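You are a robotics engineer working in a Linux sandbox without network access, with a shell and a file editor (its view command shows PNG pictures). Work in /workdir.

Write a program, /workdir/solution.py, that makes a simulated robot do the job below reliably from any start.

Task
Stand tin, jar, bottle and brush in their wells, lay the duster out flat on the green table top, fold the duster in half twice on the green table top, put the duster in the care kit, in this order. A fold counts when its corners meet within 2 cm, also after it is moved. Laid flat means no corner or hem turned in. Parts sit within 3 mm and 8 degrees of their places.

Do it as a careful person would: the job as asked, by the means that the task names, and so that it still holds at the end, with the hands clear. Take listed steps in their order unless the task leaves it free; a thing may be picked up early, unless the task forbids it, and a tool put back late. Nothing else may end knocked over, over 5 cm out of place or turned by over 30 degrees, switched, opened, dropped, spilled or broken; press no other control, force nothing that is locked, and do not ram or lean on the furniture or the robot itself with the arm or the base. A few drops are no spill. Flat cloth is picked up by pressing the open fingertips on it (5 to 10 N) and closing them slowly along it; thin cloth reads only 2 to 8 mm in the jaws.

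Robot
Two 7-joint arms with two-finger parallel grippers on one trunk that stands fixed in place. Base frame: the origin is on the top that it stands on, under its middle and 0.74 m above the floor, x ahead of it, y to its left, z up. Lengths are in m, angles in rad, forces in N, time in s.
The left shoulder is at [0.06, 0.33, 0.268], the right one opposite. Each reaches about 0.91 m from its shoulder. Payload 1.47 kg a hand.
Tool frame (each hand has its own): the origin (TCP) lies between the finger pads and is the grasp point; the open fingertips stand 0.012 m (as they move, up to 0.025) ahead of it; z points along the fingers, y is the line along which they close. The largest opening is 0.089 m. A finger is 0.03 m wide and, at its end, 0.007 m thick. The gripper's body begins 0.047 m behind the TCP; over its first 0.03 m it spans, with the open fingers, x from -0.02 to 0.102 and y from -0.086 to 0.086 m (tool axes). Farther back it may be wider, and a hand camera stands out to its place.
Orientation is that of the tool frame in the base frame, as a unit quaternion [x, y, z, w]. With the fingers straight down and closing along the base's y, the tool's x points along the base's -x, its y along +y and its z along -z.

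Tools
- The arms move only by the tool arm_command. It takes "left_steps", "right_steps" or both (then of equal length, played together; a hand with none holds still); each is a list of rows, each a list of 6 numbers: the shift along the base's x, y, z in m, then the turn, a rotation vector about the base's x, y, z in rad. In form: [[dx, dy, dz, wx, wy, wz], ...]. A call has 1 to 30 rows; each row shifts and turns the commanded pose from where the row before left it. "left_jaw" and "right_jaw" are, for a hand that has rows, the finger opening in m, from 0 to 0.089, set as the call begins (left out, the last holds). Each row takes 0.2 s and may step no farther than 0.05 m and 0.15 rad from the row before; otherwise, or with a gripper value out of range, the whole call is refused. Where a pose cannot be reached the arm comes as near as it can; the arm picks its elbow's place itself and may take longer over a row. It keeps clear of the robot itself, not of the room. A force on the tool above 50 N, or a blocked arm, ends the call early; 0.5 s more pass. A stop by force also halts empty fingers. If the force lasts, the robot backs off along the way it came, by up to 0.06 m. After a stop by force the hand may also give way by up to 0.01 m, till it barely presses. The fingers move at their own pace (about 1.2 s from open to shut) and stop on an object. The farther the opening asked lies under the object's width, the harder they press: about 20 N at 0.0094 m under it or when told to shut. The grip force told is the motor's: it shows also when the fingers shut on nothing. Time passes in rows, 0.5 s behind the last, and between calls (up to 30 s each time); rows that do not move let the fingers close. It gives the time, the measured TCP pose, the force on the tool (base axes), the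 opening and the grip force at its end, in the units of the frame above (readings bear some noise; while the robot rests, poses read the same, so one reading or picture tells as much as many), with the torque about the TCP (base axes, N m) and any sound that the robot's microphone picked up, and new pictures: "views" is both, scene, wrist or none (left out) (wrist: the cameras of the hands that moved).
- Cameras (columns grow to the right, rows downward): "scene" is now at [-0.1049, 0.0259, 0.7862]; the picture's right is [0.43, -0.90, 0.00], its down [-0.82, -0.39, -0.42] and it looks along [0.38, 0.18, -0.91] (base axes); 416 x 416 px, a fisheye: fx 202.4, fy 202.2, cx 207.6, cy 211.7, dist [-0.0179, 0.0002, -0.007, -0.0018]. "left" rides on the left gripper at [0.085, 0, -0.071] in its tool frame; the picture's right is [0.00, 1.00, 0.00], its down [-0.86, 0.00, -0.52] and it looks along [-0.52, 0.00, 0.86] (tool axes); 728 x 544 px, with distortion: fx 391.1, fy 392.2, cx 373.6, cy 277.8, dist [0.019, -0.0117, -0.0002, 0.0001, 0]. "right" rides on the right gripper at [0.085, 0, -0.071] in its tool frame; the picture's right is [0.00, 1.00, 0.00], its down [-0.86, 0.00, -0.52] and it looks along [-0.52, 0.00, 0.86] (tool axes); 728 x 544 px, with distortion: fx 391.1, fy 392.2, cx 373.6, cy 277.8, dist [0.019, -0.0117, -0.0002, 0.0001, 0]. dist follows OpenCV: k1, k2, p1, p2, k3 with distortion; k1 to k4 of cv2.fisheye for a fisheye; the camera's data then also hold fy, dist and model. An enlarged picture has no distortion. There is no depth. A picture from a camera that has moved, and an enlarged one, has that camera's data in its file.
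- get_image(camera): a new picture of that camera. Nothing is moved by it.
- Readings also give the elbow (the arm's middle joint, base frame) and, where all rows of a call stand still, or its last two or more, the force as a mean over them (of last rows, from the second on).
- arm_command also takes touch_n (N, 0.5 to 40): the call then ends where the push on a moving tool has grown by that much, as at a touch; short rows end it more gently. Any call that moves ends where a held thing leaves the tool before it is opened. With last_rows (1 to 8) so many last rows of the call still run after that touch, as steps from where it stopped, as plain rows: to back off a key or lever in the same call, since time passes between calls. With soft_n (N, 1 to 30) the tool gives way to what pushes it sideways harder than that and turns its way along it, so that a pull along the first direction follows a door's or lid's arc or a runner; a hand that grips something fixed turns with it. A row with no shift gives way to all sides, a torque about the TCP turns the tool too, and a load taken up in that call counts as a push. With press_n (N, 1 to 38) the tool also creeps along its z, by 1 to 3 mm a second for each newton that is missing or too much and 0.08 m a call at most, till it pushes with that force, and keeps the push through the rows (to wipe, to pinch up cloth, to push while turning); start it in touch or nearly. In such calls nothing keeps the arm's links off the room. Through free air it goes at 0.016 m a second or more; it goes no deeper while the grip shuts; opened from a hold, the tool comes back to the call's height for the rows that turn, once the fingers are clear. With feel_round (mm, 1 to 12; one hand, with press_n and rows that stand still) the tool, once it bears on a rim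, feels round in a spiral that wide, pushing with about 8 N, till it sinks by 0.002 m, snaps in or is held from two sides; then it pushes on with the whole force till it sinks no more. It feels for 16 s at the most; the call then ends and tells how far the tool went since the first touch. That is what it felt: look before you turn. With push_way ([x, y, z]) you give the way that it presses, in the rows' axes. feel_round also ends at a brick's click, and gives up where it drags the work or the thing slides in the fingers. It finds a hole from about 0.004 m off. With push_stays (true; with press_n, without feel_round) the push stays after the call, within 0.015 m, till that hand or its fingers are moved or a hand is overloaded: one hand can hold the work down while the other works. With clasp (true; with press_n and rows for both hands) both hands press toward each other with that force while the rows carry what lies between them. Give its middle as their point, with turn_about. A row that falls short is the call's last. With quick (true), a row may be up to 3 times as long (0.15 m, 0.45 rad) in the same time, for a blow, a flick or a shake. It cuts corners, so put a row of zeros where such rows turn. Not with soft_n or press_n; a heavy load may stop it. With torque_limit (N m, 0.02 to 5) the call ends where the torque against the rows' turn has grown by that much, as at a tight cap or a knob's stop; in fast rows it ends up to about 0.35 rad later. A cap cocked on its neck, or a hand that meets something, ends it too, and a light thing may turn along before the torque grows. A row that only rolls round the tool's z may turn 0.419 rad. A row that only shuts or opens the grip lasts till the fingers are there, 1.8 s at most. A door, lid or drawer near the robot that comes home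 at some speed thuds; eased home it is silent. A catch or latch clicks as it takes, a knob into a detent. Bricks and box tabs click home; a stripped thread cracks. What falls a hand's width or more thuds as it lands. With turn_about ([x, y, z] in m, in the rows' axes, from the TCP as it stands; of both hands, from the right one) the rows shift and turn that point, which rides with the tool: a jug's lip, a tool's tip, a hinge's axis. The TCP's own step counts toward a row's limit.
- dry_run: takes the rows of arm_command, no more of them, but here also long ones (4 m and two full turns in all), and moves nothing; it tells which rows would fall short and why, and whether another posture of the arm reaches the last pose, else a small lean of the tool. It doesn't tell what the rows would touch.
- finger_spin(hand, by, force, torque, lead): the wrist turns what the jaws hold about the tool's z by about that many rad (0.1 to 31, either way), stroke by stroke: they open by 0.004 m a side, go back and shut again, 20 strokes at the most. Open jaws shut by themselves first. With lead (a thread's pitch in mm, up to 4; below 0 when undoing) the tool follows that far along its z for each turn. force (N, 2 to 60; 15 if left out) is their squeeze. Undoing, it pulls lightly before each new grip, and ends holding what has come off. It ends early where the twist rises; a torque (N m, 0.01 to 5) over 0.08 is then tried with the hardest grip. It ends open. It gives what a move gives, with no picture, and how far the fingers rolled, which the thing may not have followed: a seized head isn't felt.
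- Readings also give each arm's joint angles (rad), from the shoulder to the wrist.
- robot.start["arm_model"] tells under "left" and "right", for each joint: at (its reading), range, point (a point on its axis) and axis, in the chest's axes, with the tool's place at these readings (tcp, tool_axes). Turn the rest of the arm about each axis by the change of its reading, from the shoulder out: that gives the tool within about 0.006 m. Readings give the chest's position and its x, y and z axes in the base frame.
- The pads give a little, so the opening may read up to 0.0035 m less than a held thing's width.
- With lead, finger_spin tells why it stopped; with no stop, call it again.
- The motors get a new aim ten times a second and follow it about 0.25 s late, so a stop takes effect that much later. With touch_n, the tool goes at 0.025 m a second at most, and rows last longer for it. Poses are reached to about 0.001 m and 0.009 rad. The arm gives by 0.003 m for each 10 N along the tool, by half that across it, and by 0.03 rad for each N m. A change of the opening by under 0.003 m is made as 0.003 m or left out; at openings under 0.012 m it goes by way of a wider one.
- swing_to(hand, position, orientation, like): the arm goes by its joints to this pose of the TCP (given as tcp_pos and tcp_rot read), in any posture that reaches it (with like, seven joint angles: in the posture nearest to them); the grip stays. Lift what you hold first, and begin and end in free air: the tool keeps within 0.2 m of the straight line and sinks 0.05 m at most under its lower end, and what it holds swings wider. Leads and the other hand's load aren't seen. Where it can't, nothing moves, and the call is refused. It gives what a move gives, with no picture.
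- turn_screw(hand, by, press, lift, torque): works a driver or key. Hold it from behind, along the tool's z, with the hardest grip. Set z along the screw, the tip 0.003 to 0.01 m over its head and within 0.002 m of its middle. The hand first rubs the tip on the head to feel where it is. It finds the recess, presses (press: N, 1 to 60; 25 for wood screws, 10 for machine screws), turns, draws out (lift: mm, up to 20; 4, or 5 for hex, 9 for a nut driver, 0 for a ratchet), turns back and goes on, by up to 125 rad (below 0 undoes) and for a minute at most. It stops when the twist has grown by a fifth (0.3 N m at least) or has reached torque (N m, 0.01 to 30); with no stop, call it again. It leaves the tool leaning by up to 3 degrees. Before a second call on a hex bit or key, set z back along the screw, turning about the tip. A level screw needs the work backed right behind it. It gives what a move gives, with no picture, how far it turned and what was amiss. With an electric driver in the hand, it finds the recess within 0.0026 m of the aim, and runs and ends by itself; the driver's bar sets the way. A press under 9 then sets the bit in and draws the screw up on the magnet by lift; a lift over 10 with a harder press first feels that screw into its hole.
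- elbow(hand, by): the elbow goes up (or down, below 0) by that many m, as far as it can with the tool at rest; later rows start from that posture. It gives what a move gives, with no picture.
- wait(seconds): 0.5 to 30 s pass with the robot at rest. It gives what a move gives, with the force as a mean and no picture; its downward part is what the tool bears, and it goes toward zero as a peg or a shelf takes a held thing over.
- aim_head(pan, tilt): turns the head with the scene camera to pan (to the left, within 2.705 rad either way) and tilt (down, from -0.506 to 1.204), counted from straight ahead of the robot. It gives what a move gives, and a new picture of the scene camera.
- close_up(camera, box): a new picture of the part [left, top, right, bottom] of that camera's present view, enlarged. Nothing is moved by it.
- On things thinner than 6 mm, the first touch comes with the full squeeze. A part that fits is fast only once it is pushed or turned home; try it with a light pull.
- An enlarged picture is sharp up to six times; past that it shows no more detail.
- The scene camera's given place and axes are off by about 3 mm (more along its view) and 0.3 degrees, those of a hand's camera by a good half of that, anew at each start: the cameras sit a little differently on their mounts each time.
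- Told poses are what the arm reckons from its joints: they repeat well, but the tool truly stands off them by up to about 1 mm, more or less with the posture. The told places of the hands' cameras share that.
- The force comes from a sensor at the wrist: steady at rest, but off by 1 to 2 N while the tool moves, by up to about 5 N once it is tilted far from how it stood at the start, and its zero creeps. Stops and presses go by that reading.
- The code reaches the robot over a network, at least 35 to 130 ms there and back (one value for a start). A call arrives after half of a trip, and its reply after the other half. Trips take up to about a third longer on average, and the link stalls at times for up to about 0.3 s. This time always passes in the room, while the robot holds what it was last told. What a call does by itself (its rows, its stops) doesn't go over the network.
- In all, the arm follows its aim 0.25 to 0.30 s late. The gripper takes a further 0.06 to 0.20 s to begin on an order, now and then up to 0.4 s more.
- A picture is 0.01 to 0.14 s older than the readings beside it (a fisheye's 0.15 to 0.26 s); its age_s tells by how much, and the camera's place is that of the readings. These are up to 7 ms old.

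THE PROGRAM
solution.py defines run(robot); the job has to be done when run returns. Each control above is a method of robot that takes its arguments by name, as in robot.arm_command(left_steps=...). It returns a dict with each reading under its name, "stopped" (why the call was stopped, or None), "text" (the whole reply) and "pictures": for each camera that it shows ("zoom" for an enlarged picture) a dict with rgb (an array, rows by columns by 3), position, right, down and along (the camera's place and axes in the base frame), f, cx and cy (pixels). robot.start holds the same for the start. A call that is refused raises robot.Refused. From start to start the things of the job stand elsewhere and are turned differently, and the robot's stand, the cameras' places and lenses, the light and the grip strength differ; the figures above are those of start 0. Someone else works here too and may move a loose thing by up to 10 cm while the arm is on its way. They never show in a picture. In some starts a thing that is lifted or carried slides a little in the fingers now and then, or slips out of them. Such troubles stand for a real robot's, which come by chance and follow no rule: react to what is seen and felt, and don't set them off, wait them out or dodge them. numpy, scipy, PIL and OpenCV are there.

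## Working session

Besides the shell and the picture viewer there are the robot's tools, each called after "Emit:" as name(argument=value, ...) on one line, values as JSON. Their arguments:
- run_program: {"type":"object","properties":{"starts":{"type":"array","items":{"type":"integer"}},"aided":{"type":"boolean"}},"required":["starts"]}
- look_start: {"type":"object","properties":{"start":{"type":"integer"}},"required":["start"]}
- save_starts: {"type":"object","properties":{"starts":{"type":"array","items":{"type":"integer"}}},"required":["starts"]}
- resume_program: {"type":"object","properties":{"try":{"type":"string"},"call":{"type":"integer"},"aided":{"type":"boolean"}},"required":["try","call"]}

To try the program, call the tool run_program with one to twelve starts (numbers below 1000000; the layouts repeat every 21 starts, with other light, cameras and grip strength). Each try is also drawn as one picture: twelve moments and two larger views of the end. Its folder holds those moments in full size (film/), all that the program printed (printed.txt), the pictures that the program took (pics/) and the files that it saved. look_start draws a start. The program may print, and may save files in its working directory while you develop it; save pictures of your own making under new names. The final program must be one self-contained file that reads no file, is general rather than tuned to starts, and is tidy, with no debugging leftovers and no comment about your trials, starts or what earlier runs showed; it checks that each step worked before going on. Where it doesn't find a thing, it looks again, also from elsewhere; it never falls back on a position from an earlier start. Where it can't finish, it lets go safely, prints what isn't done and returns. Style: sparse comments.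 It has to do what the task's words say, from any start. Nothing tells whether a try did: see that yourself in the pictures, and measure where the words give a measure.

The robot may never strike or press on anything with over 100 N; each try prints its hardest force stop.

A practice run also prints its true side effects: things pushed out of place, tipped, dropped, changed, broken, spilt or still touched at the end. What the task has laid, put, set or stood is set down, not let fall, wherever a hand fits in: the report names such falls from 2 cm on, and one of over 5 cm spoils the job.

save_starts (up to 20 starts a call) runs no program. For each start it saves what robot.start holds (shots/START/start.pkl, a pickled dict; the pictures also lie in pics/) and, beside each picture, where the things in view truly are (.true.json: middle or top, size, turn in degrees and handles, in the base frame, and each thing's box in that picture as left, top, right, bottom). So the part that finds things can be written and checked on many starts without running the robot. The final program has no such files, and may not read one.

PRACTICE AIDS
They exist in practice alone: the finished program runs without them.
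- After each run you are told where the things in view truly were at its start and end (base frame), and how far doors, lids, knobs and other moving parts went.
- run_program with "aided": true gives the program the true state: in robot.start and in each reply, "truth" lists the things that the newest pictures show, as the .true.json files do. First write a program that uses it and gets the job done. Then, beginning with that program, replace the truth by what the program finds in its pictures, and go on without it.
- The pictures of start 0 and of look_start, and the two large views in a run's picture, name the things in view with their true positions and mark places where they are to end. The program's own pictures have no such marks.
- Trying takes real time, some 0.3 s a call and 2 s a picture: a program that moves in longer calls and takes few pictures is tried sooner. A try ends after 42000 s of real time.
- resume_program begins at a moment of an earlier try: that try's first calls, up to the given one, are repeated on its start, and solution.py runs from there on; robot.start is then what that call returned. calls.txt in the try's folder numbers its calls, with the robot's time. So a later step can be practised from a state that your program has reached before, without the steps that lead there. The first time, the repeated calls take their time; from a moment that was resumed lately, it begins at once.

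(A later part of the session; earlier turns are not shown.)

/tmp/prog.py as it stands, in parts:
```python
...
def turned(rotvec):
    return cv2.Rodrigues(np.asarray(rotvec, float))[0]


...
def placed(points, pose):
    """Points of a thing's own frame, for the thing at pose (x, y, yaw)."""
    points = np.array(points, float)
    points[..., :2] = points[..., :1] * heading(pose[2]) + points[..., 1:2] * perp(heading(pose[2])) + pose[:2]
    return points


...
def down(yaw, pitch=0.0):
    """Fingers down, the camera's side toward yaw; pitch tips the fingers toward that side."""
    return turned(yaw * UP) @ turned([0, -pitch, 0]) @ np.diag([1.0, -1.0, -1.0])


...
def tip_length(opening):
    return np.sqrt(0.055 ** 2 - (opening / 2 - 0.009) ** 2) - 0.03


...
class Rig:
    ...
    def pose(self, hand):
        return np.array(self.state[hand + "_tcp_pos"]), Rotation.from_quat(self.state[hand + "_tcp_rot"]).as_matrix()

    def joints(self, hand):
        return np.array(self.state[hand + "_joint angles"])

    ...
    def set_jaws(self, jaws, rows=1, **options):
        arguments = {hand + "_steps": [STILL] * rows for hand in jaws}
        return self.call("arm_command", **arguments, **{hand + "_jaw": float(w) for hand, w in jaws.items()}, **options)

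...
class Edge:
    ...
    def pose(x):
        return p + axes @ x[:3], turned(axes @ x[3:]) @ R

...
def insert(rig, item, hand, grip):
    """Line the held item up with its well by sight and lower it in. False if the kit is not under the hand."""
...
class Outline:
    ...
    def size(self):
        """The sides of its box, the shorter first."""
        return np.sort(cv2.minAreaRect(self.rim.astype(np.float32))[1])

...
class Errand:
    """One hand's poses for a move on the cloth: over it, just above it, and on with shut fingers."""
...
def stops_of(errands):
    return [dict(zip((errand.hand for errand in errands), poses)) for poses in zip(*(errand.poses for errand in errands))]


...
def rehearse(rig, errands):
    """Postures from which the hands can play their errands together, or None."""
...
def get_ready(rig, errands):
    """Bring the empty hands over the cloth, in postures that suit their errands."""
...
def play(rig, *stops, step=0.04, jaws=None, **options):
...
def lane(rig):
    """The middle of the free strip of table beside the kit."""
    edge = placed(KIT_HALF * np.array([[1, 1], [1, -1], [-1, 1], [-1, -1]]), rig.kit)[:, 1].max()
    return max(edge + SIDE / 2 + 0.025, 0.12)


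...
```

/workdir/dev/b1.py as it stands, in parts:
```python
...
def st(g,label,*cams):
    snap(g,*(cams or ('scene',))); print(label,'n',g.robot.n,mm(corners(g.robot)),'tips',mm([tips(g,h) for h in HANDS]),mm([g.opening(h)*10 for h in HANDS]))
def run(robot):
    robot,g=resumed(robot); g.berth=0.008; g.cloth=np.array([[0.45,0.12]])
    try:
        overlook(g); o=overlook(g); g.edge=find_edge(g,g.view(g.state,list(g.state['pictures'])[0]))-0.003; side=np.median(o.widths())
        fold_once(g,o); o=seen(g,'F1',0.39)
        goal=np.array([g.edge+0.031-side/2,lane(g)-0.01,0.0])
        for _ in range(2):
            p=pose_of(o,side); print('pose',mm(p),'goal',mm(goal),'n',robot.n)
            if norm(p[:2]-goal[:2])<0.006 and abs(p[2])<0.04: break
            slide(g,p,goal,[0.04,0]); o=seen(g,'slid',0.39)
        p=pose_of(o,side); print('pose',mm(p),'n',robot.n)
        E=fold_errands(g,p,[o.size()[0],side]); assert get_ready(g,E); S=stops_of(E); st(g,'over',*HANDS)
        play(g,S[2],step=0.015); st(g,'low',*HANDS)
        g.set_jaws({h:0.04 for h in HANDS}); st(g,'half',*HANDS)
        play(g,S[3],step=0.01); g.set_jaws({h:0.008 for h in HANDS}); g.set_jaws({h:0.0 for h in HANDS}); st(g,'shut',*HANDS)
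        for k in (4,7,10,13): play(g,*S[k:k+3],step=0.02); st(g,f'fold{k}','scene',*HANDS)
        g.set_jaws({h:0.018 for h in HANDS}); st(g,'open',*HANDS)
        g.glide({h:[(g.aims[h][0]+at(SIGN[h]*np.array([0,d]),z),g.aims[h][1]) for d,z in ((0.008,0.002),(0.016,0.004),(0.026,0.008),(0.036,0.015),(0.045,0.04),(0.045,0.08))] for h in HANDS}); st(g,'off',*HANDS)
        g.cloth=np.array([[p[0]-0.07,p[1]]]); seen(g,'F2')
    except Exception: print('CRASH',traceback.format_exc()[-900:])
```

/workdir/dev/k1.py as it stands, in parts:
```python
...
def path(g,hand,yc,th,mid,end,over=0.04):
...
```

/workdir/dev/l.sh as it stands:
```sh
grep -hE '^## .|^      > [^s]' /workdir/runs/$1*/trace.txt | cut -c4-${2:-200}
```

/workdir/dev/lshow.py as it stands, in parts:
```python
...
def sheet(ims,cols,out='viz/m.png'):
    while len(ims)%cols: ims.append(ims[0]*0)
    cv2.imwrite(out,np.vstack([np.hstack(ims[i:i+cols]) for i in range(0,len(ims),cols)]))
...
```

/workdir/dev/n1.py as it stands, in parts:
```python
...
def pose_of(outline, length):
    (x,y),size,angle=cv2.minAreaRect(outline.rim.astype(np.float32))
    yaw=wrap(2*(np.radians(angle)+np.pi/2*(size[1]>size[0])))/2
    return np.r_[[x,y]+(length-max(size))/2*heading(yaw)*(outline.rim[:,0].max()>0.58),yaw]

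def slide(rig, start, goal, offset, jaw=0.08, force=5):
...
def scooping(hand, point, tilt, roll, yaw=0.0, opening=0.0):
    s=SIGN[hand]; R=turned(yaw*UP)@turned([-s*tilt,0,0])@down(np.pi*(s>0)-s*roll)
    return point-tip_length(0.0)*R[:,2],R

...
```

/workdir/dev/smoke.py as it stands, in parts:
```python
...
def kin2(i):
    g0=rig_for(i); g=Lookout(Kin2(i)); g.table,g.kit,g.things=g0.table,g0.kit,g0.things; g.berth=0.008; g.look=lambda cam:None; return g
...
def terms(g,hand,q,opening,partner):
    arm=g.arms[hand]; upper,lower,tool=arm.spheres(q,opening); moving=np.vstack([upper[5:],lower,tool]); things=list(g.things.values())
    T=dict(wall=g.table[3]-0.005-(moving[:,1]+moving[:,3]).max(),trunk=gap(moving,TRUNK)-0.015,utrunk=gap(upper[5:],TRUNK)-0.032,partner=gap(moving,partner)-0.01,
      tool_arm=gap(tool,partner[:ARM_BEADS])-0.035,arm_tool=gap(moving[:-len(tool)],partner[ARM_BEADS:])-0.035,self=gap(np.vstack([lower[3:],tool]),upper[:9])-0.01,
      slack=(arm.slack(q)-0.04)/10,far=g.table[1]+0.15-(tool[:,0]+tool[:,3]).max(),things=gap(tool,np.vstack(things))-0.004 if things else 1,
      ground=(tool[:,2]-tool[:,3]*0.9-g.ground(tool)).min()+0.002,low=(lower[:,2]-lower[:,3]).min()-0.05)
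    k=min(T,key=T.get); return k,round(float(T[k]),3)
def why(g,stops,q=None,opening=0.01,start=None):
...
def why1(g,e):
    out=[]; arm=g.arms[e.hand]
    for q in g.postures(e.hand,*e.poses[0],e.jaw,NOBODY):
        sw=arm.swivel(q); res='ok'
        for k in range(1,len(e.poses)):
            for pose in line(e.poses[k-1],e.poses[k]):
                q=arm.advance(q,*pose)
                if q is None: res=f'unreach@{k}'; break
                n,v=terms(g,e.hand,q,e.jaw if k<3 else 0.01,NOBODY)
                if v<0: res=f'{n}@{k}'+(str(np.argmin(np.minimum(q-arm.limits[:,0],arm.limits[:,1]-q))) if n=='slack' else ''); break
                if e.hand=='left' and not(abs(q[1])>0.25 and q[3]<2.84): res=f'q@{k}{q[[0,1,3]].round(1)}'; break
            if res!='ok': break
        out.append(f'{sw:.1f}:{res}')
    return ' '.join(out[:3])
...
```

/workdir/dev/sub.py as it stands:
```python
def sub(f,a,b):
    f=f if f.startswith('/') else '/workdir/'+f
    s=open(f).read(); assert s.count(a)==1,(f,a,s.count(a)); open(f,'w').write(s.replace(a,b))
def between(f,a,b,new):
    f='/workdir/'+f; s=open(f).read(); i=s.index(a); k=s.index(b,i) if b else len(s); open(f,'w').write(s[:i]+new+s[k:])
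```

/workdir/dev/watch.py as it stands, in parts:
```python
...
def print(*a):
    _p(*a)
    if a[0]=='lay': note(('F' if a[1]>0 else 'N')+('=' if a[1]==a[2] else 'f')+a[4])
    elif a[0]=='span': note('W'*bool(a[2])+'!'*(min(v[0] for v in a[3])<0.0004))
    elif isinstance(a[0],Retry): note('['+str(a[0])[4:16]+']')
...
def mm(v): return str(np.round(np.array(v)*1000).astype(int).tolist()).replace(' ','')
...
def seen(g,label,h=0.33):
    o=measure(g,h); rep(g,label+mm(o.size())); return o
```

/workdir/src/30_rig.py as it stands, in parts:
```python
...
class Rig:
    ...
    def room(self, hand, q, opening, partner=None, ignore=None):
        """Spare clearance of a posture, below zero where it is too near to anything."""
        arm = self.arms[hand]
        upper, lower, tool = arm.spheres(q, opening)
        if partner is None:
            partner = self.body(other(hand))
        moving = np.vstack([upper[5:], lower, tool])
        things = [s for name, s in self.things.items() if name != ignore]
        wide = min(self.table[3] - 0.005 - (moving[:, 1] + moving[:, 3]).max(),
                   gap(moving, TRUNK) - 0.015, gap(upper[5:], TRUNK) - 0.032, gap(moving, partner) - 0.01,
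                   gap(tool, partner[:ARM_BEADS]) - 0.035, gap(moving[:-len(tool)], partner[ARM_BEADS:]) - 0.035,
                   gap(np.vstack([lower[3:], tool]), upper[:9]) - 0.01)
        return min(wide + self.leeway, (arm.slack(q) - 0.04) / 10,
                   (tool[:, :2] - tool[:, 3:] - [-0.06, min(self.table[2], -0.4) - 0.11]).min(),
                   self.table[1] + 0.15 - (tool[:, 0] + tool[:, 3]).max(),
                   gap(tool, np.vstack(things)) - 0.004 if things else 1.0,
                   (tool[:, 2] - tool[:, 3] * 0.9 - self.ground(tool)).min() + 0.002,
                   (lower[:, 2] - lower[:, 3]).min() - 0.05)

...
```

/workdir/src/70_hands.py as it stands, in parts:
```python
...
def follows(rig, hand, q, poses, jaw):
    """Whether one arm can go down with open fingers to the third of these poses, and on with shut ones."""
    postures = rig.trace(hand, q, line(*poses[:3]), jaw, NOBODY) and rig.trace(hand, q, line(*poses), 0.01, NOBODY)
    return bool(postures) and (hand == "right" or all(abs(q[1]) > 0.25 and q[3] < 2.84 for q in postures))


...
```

View /workdir/viz/m.png

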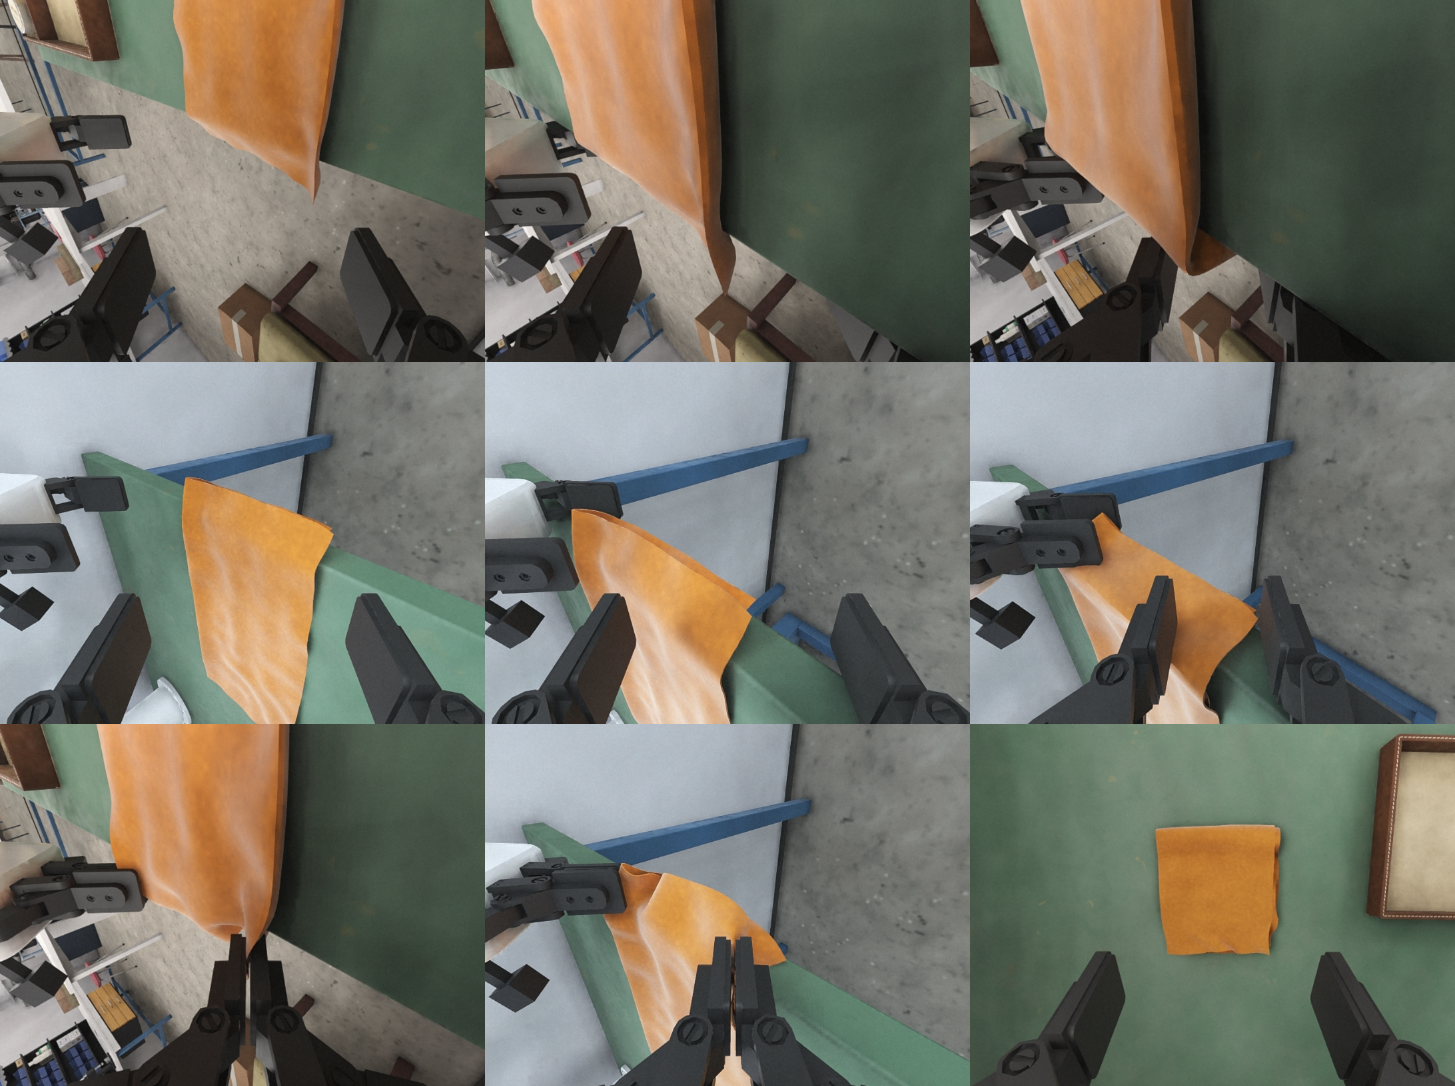

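```bash
cd /workdir && python - <<'EOF'
import sys; sys.path.insert(0,'dev')
from sub import *
between('dev/n1.py','def scooping',None,'''def scooping(hand, point, tilt, roll, yaw=0.0, opening=0.0):
    """Fingers that lean in from the hand's side, with the tip of the lower one at a point."""
    s=SIGN[hand]; R=turned(yaw*UP)@turned([-s*tilt,0,0])@down(np.pi*(s>0)-s*roll)
    return point-tip_length(opening)*R[:,2]+opening/2*np.sign(R[2,1])*R[:,1],R

def fold_errands(rig, pose, size, tilt=0.8, mid=1.1, last=0.75, bite=0.02, jaw=0.089):
    E=[]
    for hand in HANDS:
        s=SIGN[hand]; y=s*(size[0]/2-bite); x=(rig.edge+0.023-placed([0,y],pose)[0])/np.cos(pose[2]); print("back",size[1]/2-x)
        P=[scooping(hand,placed([x,y+s*d,z],pose),tilt,0,pose[2],w) for d,z,w in ((0.035,0.04,jaw),(0.035,-0.045,jaw),(0,-0.045,jaw),(0,-0.004,jaw),(0,-0.001,0.045),(0,0.002,0.006))]
        for t in np.linspace(0,1,13)[1:]:
            a=np.pi*t
            P.append(scooping(hand,placed([x*np.cos(a),y-s*0.004*np.sin(a),0.006+0.012*t+0.095*np.sin(a)],pose),np.interp(t,[0,0.4,0.6,1],[tilt,mid,mid,last]),a,pose[2]))
        E.append(Errand(rig,hand,P,jaw,True))
    return E
''')
between('dev/b1.py',"        E=fold_errands","        g.set_jaws({h:0.018",'''        E=fold_errands(g,p,[o.size()[0],side]); S=stops_of(E)
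        full=[e.poses for e in E]
        for e in E: e.poses=e.poses[:3]+e.poses[6:]
        assert get_ready(g,E)
        for h in HANDS:
            play(g,*[{h:s[h]} for s in S[2:4]],step=0.02); st(g,'under',h)
            play(g,{h:S[4][h]},step=0.012); st(g,'risen',h)
            play(g,{h:S[5][h]},step=0.008,jaws={h:0.045}); play(g,{h:S[6][h]},step=0.008,jaws={h:0.006}); g.set_jaws({h:0.0}); st(g,'shut',h)
        for k in (7,10,13,16): play(g,*S[k:k+3],step=0.02); st(g,f'fold{k}',*HANDS)
''')
EOF
cat > dev/k3.py <<'EOF'
exec(open('/workdir/dev/smoke.py').read().split("if __name__")[0])
exec(open('/workdir/dev/n1.py').read())
g=kin2(4); g.edge=0.5915
E=fold_errands(g,np.array([g.edge+0.031-0.1445,0.11,0.02]),[0.147,0.289]); S=stops_of(E)
for e in E: e.poses=e.poses[:3]+e.poses[6:]
print([why1(g,e) for e in E],bool(rehearse(g,E)),get_ready(g,E))
for h in HANDS:
    print(why(g,[{h:s[h]} for s in S[2:5]],opening=0.089))
    play(g,*[{h:s[h]} for s in S[2:7]]); g.set_jaws({h:0.0})
play(g,*S[7:]); print([g.joints(h).round(2) for h in HANDS],len(S))
EOF
python dev/k3.py; cp dev/b1.py solution.py
```

```text
back 0.006902552759762759
back 0.009042838138756781
['0.8:low@2 1.0:low@2 0.5:low@2', '-0.0:low@2 -0.3:low@2 0.3:low@2'] False False
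(-0.099, 'slack', 'left', 10, (0.614, 0.179, -0.005), [0.4, 0.8, -0.4, 1.8, 1.3, 1.2, -4.0])Traceback (most recent call last):
  File "/workdir/dev/k3.py", line 9, in <module>
    play(g,*[{h:s[h]} for s in S[2:7]]); g.set_jaws({h:0.0})
    ~~~~^^^^^^^^^^^^^^^^^^^^^^^^^^^^^^^
  File "/tmp/prog.py", line 1492, in play
    raise Retry("the arms cannot make that move")
Retry: the arms cannot make that move
```

```bash
cd /workdir && sed -i 's/(lower\[:, 2\] - lower\[:, 3\]).min() - 0.05)/(lower[:, 2] - lower[:, 3] - self.ground(lower)).min() - 0.025)/' src/30_rig.py && sed -i 's/low=(lower\[:,2\]-lower\[:,3\]).min()-0.05/low=(lower[:,2]-lower[:,3]-g.ground(lower)).min()-0.025/' dev/smoke.py && python dev/k3.py
```

```text
back 0.006902552759762759
back 0.009042838138756781
['0.8:ok 1.0:ok 0.5:ok', '-0.0:slack@116 -0.3:ok 0.3:slack@116'] True True
(0.012, 'partner', 'left', 5, (0.615, 0.144, 0.036), '')
(0.005, 'partner', 'right', 4, (0.614, 0.082, 0.016), '')
[array([ 1.69,  0.7 , -1.54,  2.78,  1.65,  1.41, -1.12]), array([-0.45,  0.77,  1.02,  2.62, -0.32, -0.23, -2.52])] 19
```

Emit:
resume_program(try="095_start130", call=311, aided=true)

```text
start 130: the program ran to its end; ended at 728 s after 68 calls; force stops 1, the hardest at 50 N; side effects: care cloth is still touched; picture: runs/110_start130/film.png
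truly, at the start (base frame, m): care kit middle [0.46, -0.238, 0.015], turned 89.0 degrees; horsehair brush middle [0.238, -0.107, 0.018], turned 162.0 degrees; balm tin middle [0.263, -0.349, 0.014], turned -115.0 degrees; wax jar middle [0.166, -0.18, 0.021], turned 34.0 degrees; lotion bottle middle [0.327, 0.007, 0.042], turned 154.0 degrees; duster middle [0.32, 0.21, 0.016], its own corners [[0.358, 0.094, 0.001], [0.325, 0.194, 0.001], [0.223, 0.299, 0.001], [0.392, 0.233, 0.001]], 25% lying open; green table top top [0.25, 0.012, 0.0], turned 0.0 degrees; care kit top [0.461, -0.188, 0.005], turned 89.0 degrees
truly, at the end (base frame, m): care kit middle [0.46, -0.238, 0.015], turned 89.0 degrees; horsehair brush middle [0.458, -0.337, 0.03], turned 179.0 degrees; balm tin middle [0.521, -0.325, 0.026], turned -111.0 degrees; wax jar middle [0.395, -0.314, 0.033], turned -22.0 degrees; lotion bottle middle [0.392, -0.36, 0.054], turned 9.0 degrees; duster middle [0.487, 0.11, 0.002], its own corners [[0.34, 0.034, 0.008], [0.622, 0.046, -0.019], [0.62, 0.053, -0.028], [0.345, 0.04, 0.001]], 48% lying open; green table top top [0.25, 0.012, 0.0], turned 0.0 degrees; care kit top [0.461, -0.188, 0.005], turned 89.0 degrees
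```

```bash
cd /workdir && sh dev/l.sh 110 220 | tail -n +8; cat > dev/wp.py <<'EOF'
"""wp.py cols px run first: wrist pictures in order"""
import sys,glob; sys.path.insert(0,'/workdir/dev')
from lshow import *
px=int(sys.argv[2]); fs=sorted(glob.glob(f'/workdir/runs/{sys.argv[3]}*/rec/*.png')); a=sys.argv[4:]
num=lambda f:int(f.split('/')[-1][:3])
fs=[f for f in fs if (num(f)>=int(a[0]) if len(a)==1 else str(num(f)) in a)]
ims=[]
for f in fs:
    im=cv2.resize(cv2.imread(f),(px,px*3//4),interpolation=cv2.INTER_AREA); cv2.putText(im,f.split('/')[-1][:5],(2,12),0,0.4,(255,255,255),1); ims.append(im)
sheet(ims,int(sys.argv[1]))
EOF
python dev/wp.py 5 300 110 41
```

```text
look n=53 area 0.478 sides [292 141 264 139] 0.49 
slid[147,295] 03:8/11[-6,-6,7] 12:8/14[2,-8,11] top 0.015
pose [475,108,7] goal [481,110,0] n 53
pose [475,108,7] n 53
back 0.002135767141082906
back 0.0029382256953661146
under n 61 [[335,32,8],[617,41,-14],[615,49,-25],[341,38,1]] tips [[617,125,-20],[616,60,64]] [889,889]
risen n 63 [[335,32,8],[618,41,-14],[618,49,-24],[341,38,1]] tips [[615,121,18],[616,60,64]] [889,889]
shut n 67 [[340,34,8],[622,46,-19],[619,53,-28],[345,40,1]] tips [[615,161,4],[616,60,64]] [19,889]
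CRASH Traceback (most recent call last):
```

View /workdir/viz/m.png

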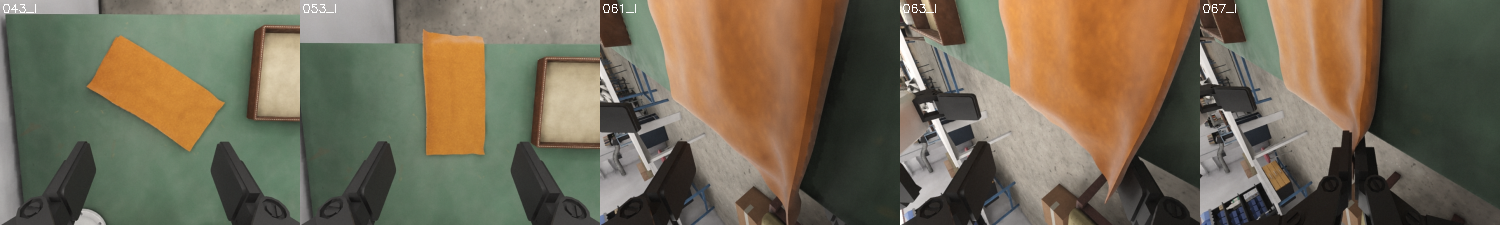

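```bash
cd /workdir && sh dev/l.sh 110 220 | head -8; grep -v '^      c' runs/110_start130/trace.txt | cut -c1-220 | sed -n '/^\[54 /,$p' | grep -v get_image | tail -48
```

```text
look n=2 area 0.980 sides [282 280 281 285] 0.96 (array([-0.,  4.,  1.,  3.]), array([282., 285.]), array([287., 290.]))
look n=4 area 0.981 sides [280 280 282 285] 0.96 (array([2., 4., 1., 3.]), array([281., 285.]), array([286., 290.]))
edge 88 [0.5945 0.5955 0.597 ]
pinched n= 35 [0.0019, 0.0019]
look n=43 area 0.505 sides [292 141 286 140] 0.5 
F1[148,296] 03:7/10[2,-7,7] 12:10/10[2,-10,0] top 0.016
pose [418,138,1001] goal [481,110,0] n 43
look n=53 area 0.478 sides [292 141 264 139] 0.49 
[54 t=704.0 308s] arm_command {'left_jaw': 0.089} L n=4 p=[0.4598, 0.1204, 0.273] F=[0.4, 0.0, 0.1] o=0.0889/0.2
      ql [-0.986, -0.918, 1.246, 2.079, 0.572, 1.244, 0.522]
[55 t=705.1 309s] elbow {'by': 0.0307} L n=0 p=[0.4594, 0.1201, 0.2727] F=[0.6, 0.0, -0.1] o=0.0889/0.1
      ql [-0.916, -0.778, 1.255, 2.096, 0.435, 1.173, 0.627]
[56 t=710.5 314s] arm_command {} L n=23 p=[0.6157, 0.1752, 0.1693] F=[-0.1, 0.0, -0.8] o=0.0889/0.1
      ql [-2.225, -0.869, 1.869, 1.759, 1.534, 1.712, 2.471]
[57 t=714.4 319s] swing_to {} R n=0 p=[0.6162, -0.0767, 0.17] F=[0.4, 0.2, 0.3] o=0.035/0.1
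      qr [-0.367, 0.552, 0.681, 1.794, 0.628, 0.827, -0.215]
[58 t=715.8 320s] arm_command {'right_jaw': 0.089} R n=1 p=[0.6143, -0.0772, 0.1691] F=[0.5, 0.6, 0.3] o=0.0889/0.0
      qr [-0.367, 0.543, 0.679, 1.805, 0.63, 0.822, -0.216]
[59 t=718.3 323s] arm_command {'left_jaw': 0.089, 'right_jaw': 0.089} L n=4 p=[0.6153, 0.1753, 0.0799] F=[-0.1, -0.4, -0.3] o=0.0889/0.0 R n=4 p=[0.6157, 0.0419, 0.0806] F=[0.5, 0.3, 0.2] o=0.0889/0.1
      ql [-2.285, -0.995, 1.993, 1.784, 1.639, 1.648, 2.354]
      qr [-0.077, 0.82, 0.641, 1.674, 0.586, 0.552, -0.154]
[60 t=720.4 325s] arm_command {} L n=7 p=[0.6166, 0.1422, -0.0028] F=[0.5, 1.7, 2.4] o=0.0889/0.0
      ql [-2.295, -1.129, 2.122, 1.737, 1.761, 1.546, 2.323]
## under n 61 [[335,32,8],[617,41,-14],[615,49,-25],[341,38,1]] tips [[617,125,-20],[616,60,64]] [889,889]
[62 t=721.9 330s] arm_command {} L n=4 p=[0.6153, 0.1384, 0.0347] F=[0.5, -0.4, -0.3] o=0.0889/0.0
      ql [-2.265, -1.059, 2.08, 1.77, 1.726, 1.574, 2.344]
## risen n 63 [[335,32,8],[618,41,-14],[618,49,-24],[341,38,1]] tips [[615,121,18],[616,60,64]] [889,889]
[64 t=723.5 340s] arm_command {'left_jaw': 0.045} L n=4 p=[0.6153, 0.1645, 0.0309] F=[0.0, -0.4, -0.6] o=0.0448/0.1
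      ql [-2.306, -1.072, 2.07, 1.768, 1.703, 1.599, 2.316]
[65 t=724.8 346s] arm_command {'left_jaw': 0.006} L n=3 p=[0.6151, 0.1785, 0.0209] F=[0.6, -0.7, -0.4] o=0.0061/0.1
      ql [-2.339, -1.091, 2.079, 1.761, 1.705, 1.611, 2.288]
[66 t=726.0 354s] arm_command {'left_jaw': 0.0} L n=1 p=[0.6153, 0.1789, 0.0217] F=[0.9, -0.6, 1.4] o=0.0019/28.0
      ql [-2.34, -1.091, 2.079, 1.759, 1.705, 1.613, 2.29]
## shut n 67 [[340,34,8],[622,46,-19],[619,53,-28],[345,40,1]] tips [[615,161,4],[616,60,64]] [19,889]
[68 t=728.0 369s] arm_command {} R n=7 p=[0.6154, 0.0449, -0.0041] F=[1.4, 0.6, 1.1] o=0.0889/0.1
      > stopped in row 7 (right hand): the force on the tool passed its limit at 50 N (the readings are from after the stop); the commanded pose is now the measured one
      qr [-0.045, 1.016, 0.627, 1.609, 0.579, 0.454, -0.255]
## CRASH Traceback (most recent call last):
  File "solution.py", line 22, in run
    play(g,*[{h:s[h]} for s in S[2:4]],step=0.02); st(g,'under',h)
    ~~~~^^^^^^^^^^^^^^^^^^^^^^^^^^^^^^^^^^^^^^^^^
  File "/workdir/runs/110_start130/prog.py", line 1494, in play
    reply = rig.glide(paths, jaws, **options)
  File "/workdir/runs/110_start130/prog.py", line 409, in glide
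    reply = self.call("arm_command", **arguments, **options)
  File "/workdir/runs/110_start130/prog.py", line 279, in call
    raise Retry(f"the {hand} hand met something")
<run_path>.Retry: the right hand met something
```

```bash
cd /workdir && cat runs/110_start130/printed.txt | tail -12; tail -3 runs/110_start130/calls.txt | cut -c1-600; grep -E '^\[(49|52|55|56) ' runs/109_start130/trace.txt | cut -c1-220; python -c "
import cv2,numpy as np
a=cv2.imread('runs/110_start130/film.png'); print(a.shape); h=a.shape[0]
b=cv2.imread('runs/109_start130/rec/048_right.png'); c=cv2.imread('runs/109_start130/rec/051_right.png')
cv2.imwrite('viz/m.png',np.vstack([cv2.resize(a[-h*2//5:],(1456,int(h*2/5*1456/a.shape[1]))),np.hstack([b,c])]))"
```

```text
377 726.0 s arm_command
378 726.1 s get_image
379 728.0 s arm_command
[49 t=690.6 273s] arm_command {} L n=6 p=[0.6159, 0.1813, 0.0016] F=[3.6, 0.8, 3.6] o=0.0889/0.5 R n=6 p=[0.6152, 0.04, -0.0007] F=[0.6, 0.2, 0.3] o=0.0889/0.1
[52 t=692.5 281s] arm_command {'left_jaw': 0.04, 'right_jaw': 0.04} L n=1 p=[0.6159, 0.1808, -0.0001] F=[4.2, -0.2, 0.3] o=0.0399/0.0 R n=1 p=[0.6172, 0.0392, 0.0003] F=[3.7, 0.8, 0.9] o=0.0403/0.6
[55 t=694.0 291s] arm_command {} L n=3 p=[0.6151, 0.1772, 0.0181] F=[11.9, -4.1, -10.9] o=0.0403/1.3 R n=3 p=[0.615, 0.0406, 0.0227] F=[4.0, 2.6, -3.3] o=0.0403/0.6
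[56 t=696.8 307s] arm_command {'left_jaw': 0.008, 'right_jaw': 0.008} L n=1 p=[0.615, 0.18, 0.0231] F=[1.3, -0.8, -0.5] o=0.008/0.0 R n=1 p=[0.6153, 0.0404, 0.0233] F=[2.0, -0.2, 0.3] o=0.0061/0.4
(1000, 1280, 3)
```

View /workdir/viz/m.png

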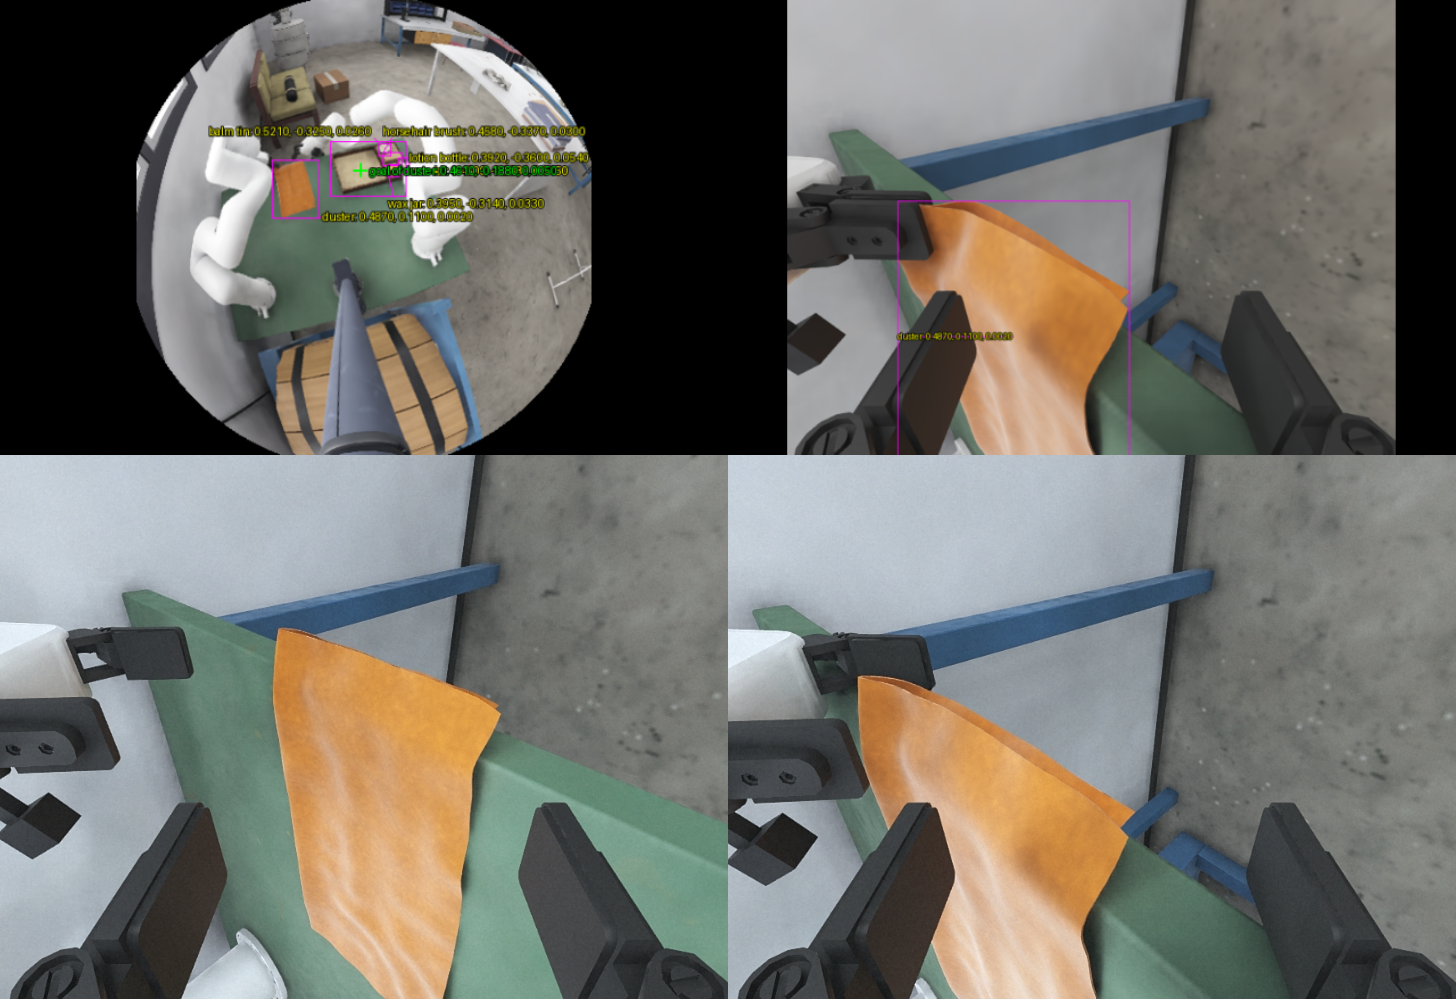

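```bash
cd /workdir && python - <<'EOF'
import sys; sys.path.insert(0,'dev')
from sub import *
sub('dev/n1.py','tilt,0,pose[2],w) for d,z,w in ((0.035,0.04,jaw)','tilt,0,-s*0.12,w) for d,z,w in ((0.035,0.04,jaw)')
sub('dev/n1.py',',a,pose[2]))',',a,-s*0.12+2*t*(pose[2]+s*0.12)))')
sub('dev/b1.py',"-0.003; side=","; side=")
sub('dev/b1.py','g.edge+0.031-side/2','g.edge+0.036-side/2')
sub('dev/b1.py',"for s in S[2:4]],step=0.02)","for s in S[2:4]],step=0.02,touch_n=10)")
EOF
cat >> dev/k3.py <<'EOF'
print([(S[k][h][1][:,2].round(2),S[k][h][0].round(3)) for h in HANDS for k in (3,-1)])
EOF
sed -i 's/g.edge=0.5915/g.edge=0.5955/' dev/k3.py; python dev/k3.py; cp dev/b1.py solution.py
```

```text
back 0.006902552759762759
back 0.009042838138756781
['0.8:q@15[1.8 0.6 2.8] 1.0:q@14[1.7 1.1 2.8] 0.5:q@15[1.8 0.7 2.8]', '-0.0:slack@116 -0.3:ok 0.3:slack@116'] False False
(-0.105, 'slack', 'left', 10, (0.615, 0.179, -0.005), [0.5, 1.0, -0.7, 1.6, 1.4, 1.4, -4.1])Traceback (most recent call last):
  File "/workdir/dev/k3.py", line 9, in <module>
    play(g,*[{h:s[h]} for s in S[2:7]]); g.set_jaws({h:0.0})
    ~~~~^^^^^^^^^^^^^^^^^^^^^^^^^^^^^^^
  File "/tmp/prog.py", line 1492, in play
    raise Retry("the arms cannot make that move")
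Retry: the arms cannot make that move
```

```bash
cd /workdir && sed -i 's/abs(q\[1\]) > 0.25 and q\[3\] < 2.84 for q in postures/abs(q[1]) > 0.25 and q[3] < 2.84 + 0.4 * np.clip(abs(q[1]) - 0.3, 0, 0.3) for q in postures/' src/70_hands.py && sed -i 's/q\[3\]<2.84)/q[3]<2.84+0.4*np.clip(abs(q[1])-0.3,0,0.3))/' dev/smoke.py && python dev/k3.py
```

```text
back 0.006902552759762759
back 0.009042838138756781
['0.8:ok 1.0:ok 0.5:ok', '-0.0:slack@116 -0.3:ok 0.3:slack@116'] True True
(0.012, 'partner', 'left', 5, (0.616, 0.144, 0.036), '')
(0.004, 'partner', 'right', 4, (0.616, 0.081, 0.016), '')
[array([ 1.79,  0.64, -1.59,  2.84,  1.74,  1.29, -1.04]), array([-0.39,  0.75,  1.03,  2.66, -0.12, -0.34, -2.57])] 19
[(array([-0.09, -0.71, -0.7 ]), array([ 0.616,  0.144, -0.005])), (array([ 0.11, -0.67, -0.73]), array([0.341, 0.177, 0.036])), (array([-0.09,  0.71, -0.7 ]), array([ 0.616,  0.081, -0.005])), (array([ 0.05,  0.68, -0.73]), array([0.346, 0.037, 0.036]))]
```

Emit:
resume_program(try="095_start130", call=311, aided=true)

```text
start 130: the program ran to its end; ended at 798 s after 116 calls; force stops 0; side effects: none; picture: runs/111_start130/film.png
truly, at the start (base frame, m): care kit middle [0.46, -0.238, 0.015], turned 89.0 degrees; horsehair brush middle [0.238, -0.107, 0.018], turned 162.0 degrees; balm tin middle [0.263, -0.349, 0.014], turned -115.0 degrees; wax jar middle [0.166, -0.18, 0.021], turned 34.0 degrees; lotion bottle middle [0.327, 0.007, 0.042], turned 154.0 degrees; duster middle [0.32, 0.21, 0.016], its own corners [[0.358, 0.094, 0.001], [0.325, 0.194, 0.001], [0.223, 0.299, 0.001], [0.392, 0.233, 0.001]], 25% lying open; green table top top [0.25, 0.012, 0.0], turned 0.0 degrees; care kit top [0.461, -0.188, 0.005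], turned 89.0 degrees
truly, at the end (base frame, m): care kit middle [0.46, -0.238, 0.015], turned 89.0 degrees; horsehair brush middle [0.458, -0.337, 0.03], turned 179.0 degrees; balm tin middle [0.521, -0.325, 0.026], turned -111.0 degrees; wax jar middle [0.395, -0.314, 0.033], turned -22.0 degrees; lotion bottle middle [0.392, -0.36, 0.054], turned 9.0 degrees; duster middle [0.415, 0.126, 0.005], its own corners [[0.368, 0.029, 0.008], [0.338, 0.074, 0.004], [0.421, 0.082, 0.004], [0.368, 0.035, 0.001]], 27% lying open; green table top top [0.25, 0.012, 0.0], turned 0.0 degrees; care kit top [0.461, -0.188, 0.005], turned 89.0 degrees
```

```bash
cd /workdir && sh dev/l.sh 111 220 | tail -n +6;  python dev/wp.py 5 300 111 48
```

```text
F1[147,297] 03:8/11[2,-8,7] 12:10/10[1,-10,0] top 0.016
pose [418,138,1000] goal [489,110,0] n 44
look n=54 area 0.468 sides [283 143 260 139] 0.48 
slid[147,288] 03:8/10[-6,-5,7] 12:8/12[3,-7,9] top 0.015
pose [482,108,27] goal [489,110,0] n 54
look n=64 area 0.441 sides [250 143 253 140] 0.46 
slid[146,258] 03:7/10[-5,-5,7] 12:6/10[2,-6,8] top 0.015
pose [488,110,6] n 64
back 0.01174156546796043
back 0.012431900138628604
under n 71 [[348,35,8],[615,41,-31],[612,45,-39],[353,40,1]] tips [[614,125,-21],[614,62,64]] [889,889]
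risen n 73 [[347,35,8],[621,50,-30],[605,53,-43],[353,40,1]] tips [[614,125,19],[614,62,64]] [889,889]
shut n 77 [[356,33,8],[615,69,-39],[606,67,-44],[357,39,1]] tips [[619,163,5],[614,62,64]] [23,889]
under n 79 [[356,33,8],[615,69,-39],[606,67,-44],[357,39,1]] tips [[619,163,5],[614,97,-22]] [23,885]
risen n 81 [[356,33,8],[615,69,-39],[606,67,-44],[357,39,1]] tips [[619,163,5],[613,97,19]] [23,885]
shut n 85 [[356,33,8],[615,70,-39],[605,67,-44],[358,39,1]] tips [[619,163,5],[618,60,5]] [23,0]
fold7 n 88 [[363,32,8],[619,128,-5],[609,129,-23],[364,38,1]] tips [[580,161,76],[580,60,76]] [23,0]
fold10 n 91 [[366,31,8],[520,112,31],[522,110,17],[366,38,1]] tips [[487,159,107],[488,61,107]] [23,0]
fold13 n 94 [[366,32,8],[387,67,33],[439,91,9],[366,38,1]] tips [[395,160,82],[396,59,82]] [23,0]
fold16 n 97 [[368,29,8],[339,73,3],[417,85,7],[367,35,1]] tips [[357,162,18],[358,56,18]] [23,0]
open n 100 [[368,29,9],[339,73,3],[419,84,4],[367,35,1]] tips [[357,162,18],[358,56,18]] [175,179]
off n 103 [[368,29,8],[338,74,4],[421,82,4],[368,35,1]] tips [[357,207,98],[358,11,98]] [175,179]
look n=116 area 0.277 sides [114 171 125 150] 0.27 
F2[151,178] 83/83 [[-6,-26,8],[-36,19,4],[47,27,4],[-6,-20,1]] top 0.019
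```

View /workdir/viz/m.png

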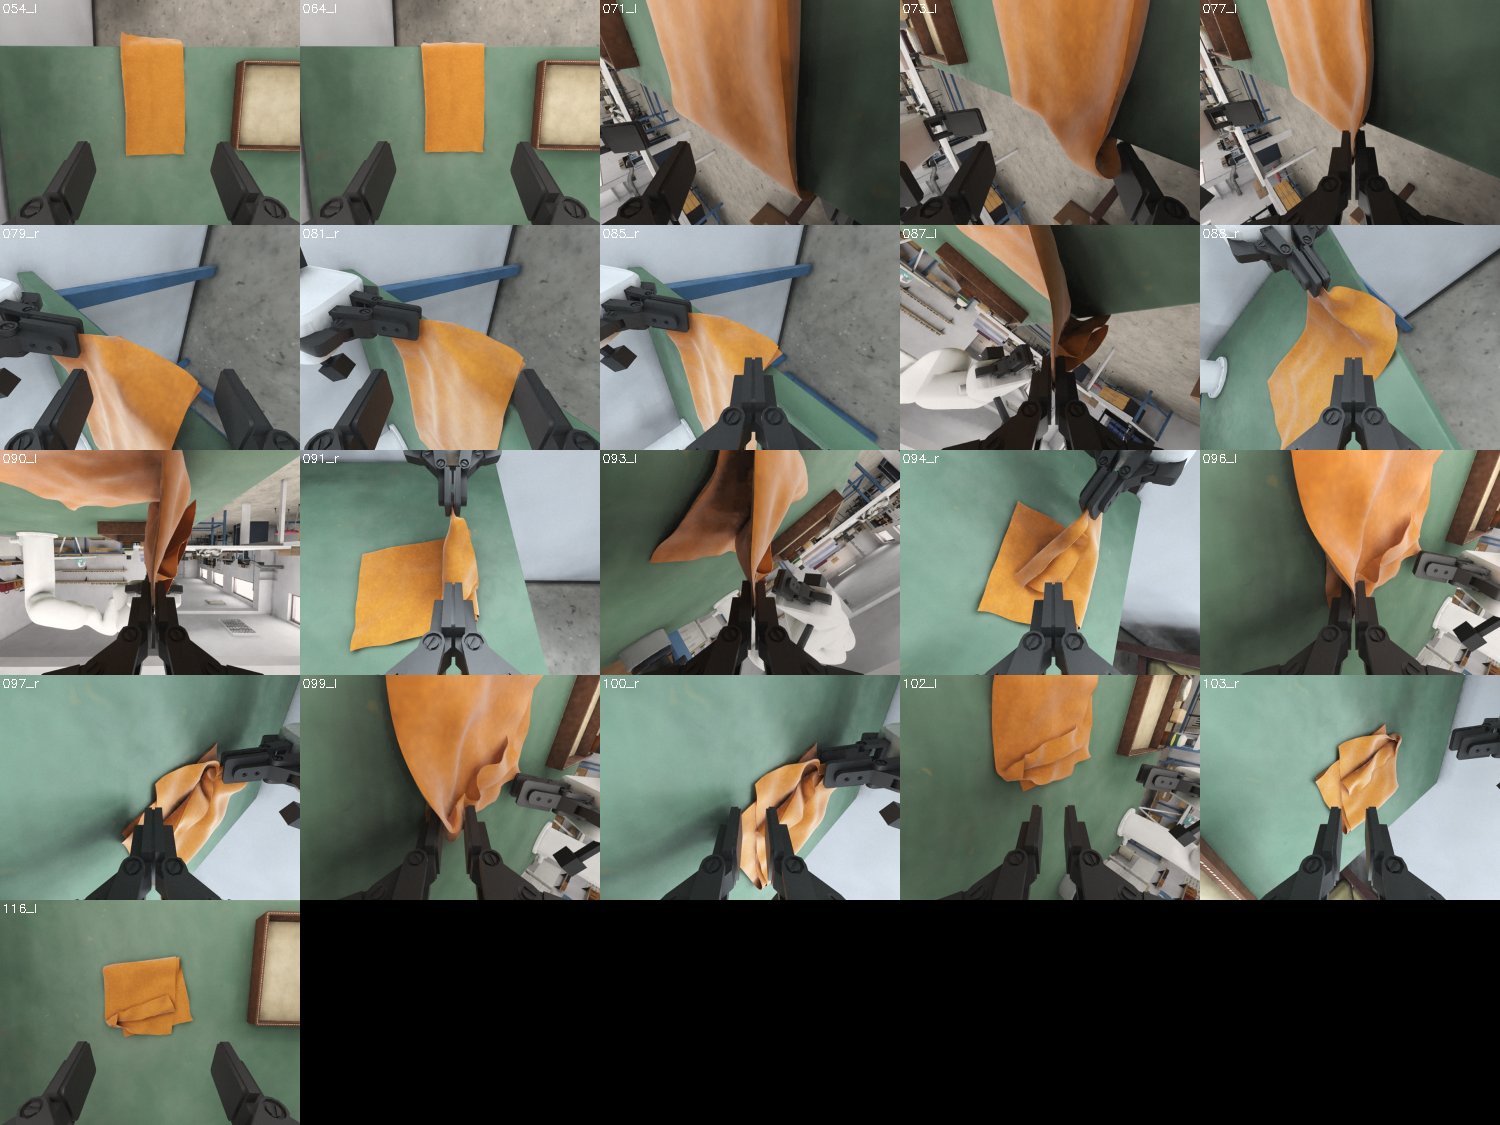

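```bash
cd /workdir && python - <<'EOF'
import sys; sys.path.insert(0,'dev')
from sub import *
s=open('dev/n1.py').read().replace('s*0.12','s*0.15').replace('rig.edge+0.023','rig.edge+0.021').replace('bite=0.02,','bite=0.027,').replace('(0.035,0.04,jaw),(0.035,-0.045,jaw),(0,-0.045,jaw)','(0.042,0.04,jaw),(0.042,-0.04,jaw),(0.005,-0.04,jaw)'); open('dev/n1.py','w').write(s)
between('dev/b1.py',"        goal=np","        E=fold_errands",'''        goal=np.array([g.edge+0.027-side/2,lane(g)-0.01,0.0]); L=o.size()[1]
        slide(g,pose_of(o,L),goal,[0.04,0]); o=seen(g,'slid',0.39)
        p=pose_of(o,L); print('pose',mm(p),'goal',mm(goal),'n',robot.n)
''')
sub('dev/b1.py',"        for h in HANDS:\n            play","        for h in HANDS[::-1]:\n            play")
EOF
sed -i 's/^for h in HANDS:/for h in HANDS[::-1]:/' dev/k3.py; python dev/k3.py; cp dev/b1.py solution.py
```

```text
back 0.009042971496094093
back 0.010903219535780495
['0.8:ok 1.0:ok 0.5:ok', '-0.0:slack@116 -0.3:ok 0.3:slack@116'] False False
(-0.276, 'slack', 'right', 25, (0.613, 0.088, 0.036), [-2.2, -1.1, 2.3, 1.4, 1.7, 1.3, 5.8])Traceback (most recent call last):
  File "/workdir/dev/k3.py", line 9, in <module>
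    play(g,*[{h:s[h]} for s in S[2:7]]); g.set_jaws({h:0.0})
    ~~~~^^^^^^^^^^^^^^^^^^^^^^^^^^^^^^^
  File "/tmp/prog.py", line 1492, in play
    raise Retry("the arms cannot make that move")
Retry: the arms cannot make that move
```

Emit:
resume_program(try="095_start130", call=311, aided=true)

```text
start 130: the program ran to its end; ended at 666 s after 40 calls; force stops 0; side effects: none; picture: runs/112_start130/film.png
truly, at the start (base frame, m): care kit middle [0.46, -0.238, 0.015], turned 89.0 degrees; horsehair brush middle [0.238, -0.107, 0.018], turned 162.0 degrees; balm tin middle [0.263, -0.349, 0.014], turned -115.0 degrees; wax jar middle [0.166, -0.18, 0.021], turned 34.0 degrees; lotion bottle middle [0.327, 0.007, 0.042], turned 154.0 degrees; duster middle [0.32, 0.21, 0.016], its own corners [[0.358, 0.094, 0.001], [0.325, 0.194, 0.001], [0.223, 0.299, 0.001], [0.392, 0.233, 0.001]], 25% lying open; green table top top [0.25, 0.012, 0.0], turned 0.0 degrees; care kit top [0.461, -0.188, 0.005], turned 89.0 degrees
truly, at the end (base frame, m): care kit middle [0.46, -0.238, 0.015], turned 89.0 degrees; horsehair brush middle [0.458, -0.337, 0.03], turned 179.0 degrees; balm tin middle [0.521, -0.325, 0.026], turned -111.0 degrees; wax jar middle [0.395, -0.314, 0.033], turned -22.0 degrees; lotion bottle middle [0.392, -0.36, 0.054], turned 9.0 degrees; duster middle [0.481, 0.105, 0.001], its own corners [[0.336, 0.028, 0.008], [0.617, 0.041, -0.015], [0.614, 0.046, -0.026], [0.341, 0.032, 0.001]], 49% lying open; green table top top [0.25, 0.012, 0.0], turned 0.0 degrees; care kit top [0.461, -0.188, 0.005], turned 89.0 degrees
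```

```bash
cd /workdir && sh dev/l.sh 112 220 | tail -n +6;  python dev/wp.py 5 300 112 38
```

```text
F1[148,296] 03:6/9[0,-6,7] 12:8/8[0,-8,0] top 0.015
look n=40 area 0.475 sides [273 144 264 140] 0.49 
slid[148,285] 03:6/9[-5,-4,7] 12:6/12[3,-5,11] top 0.015
pose [481,108,35] goal [480,110,0] n 40
back 0.005156100379628603
back 0.00846674199716485
CRASH Traceback (most recent call last):
```

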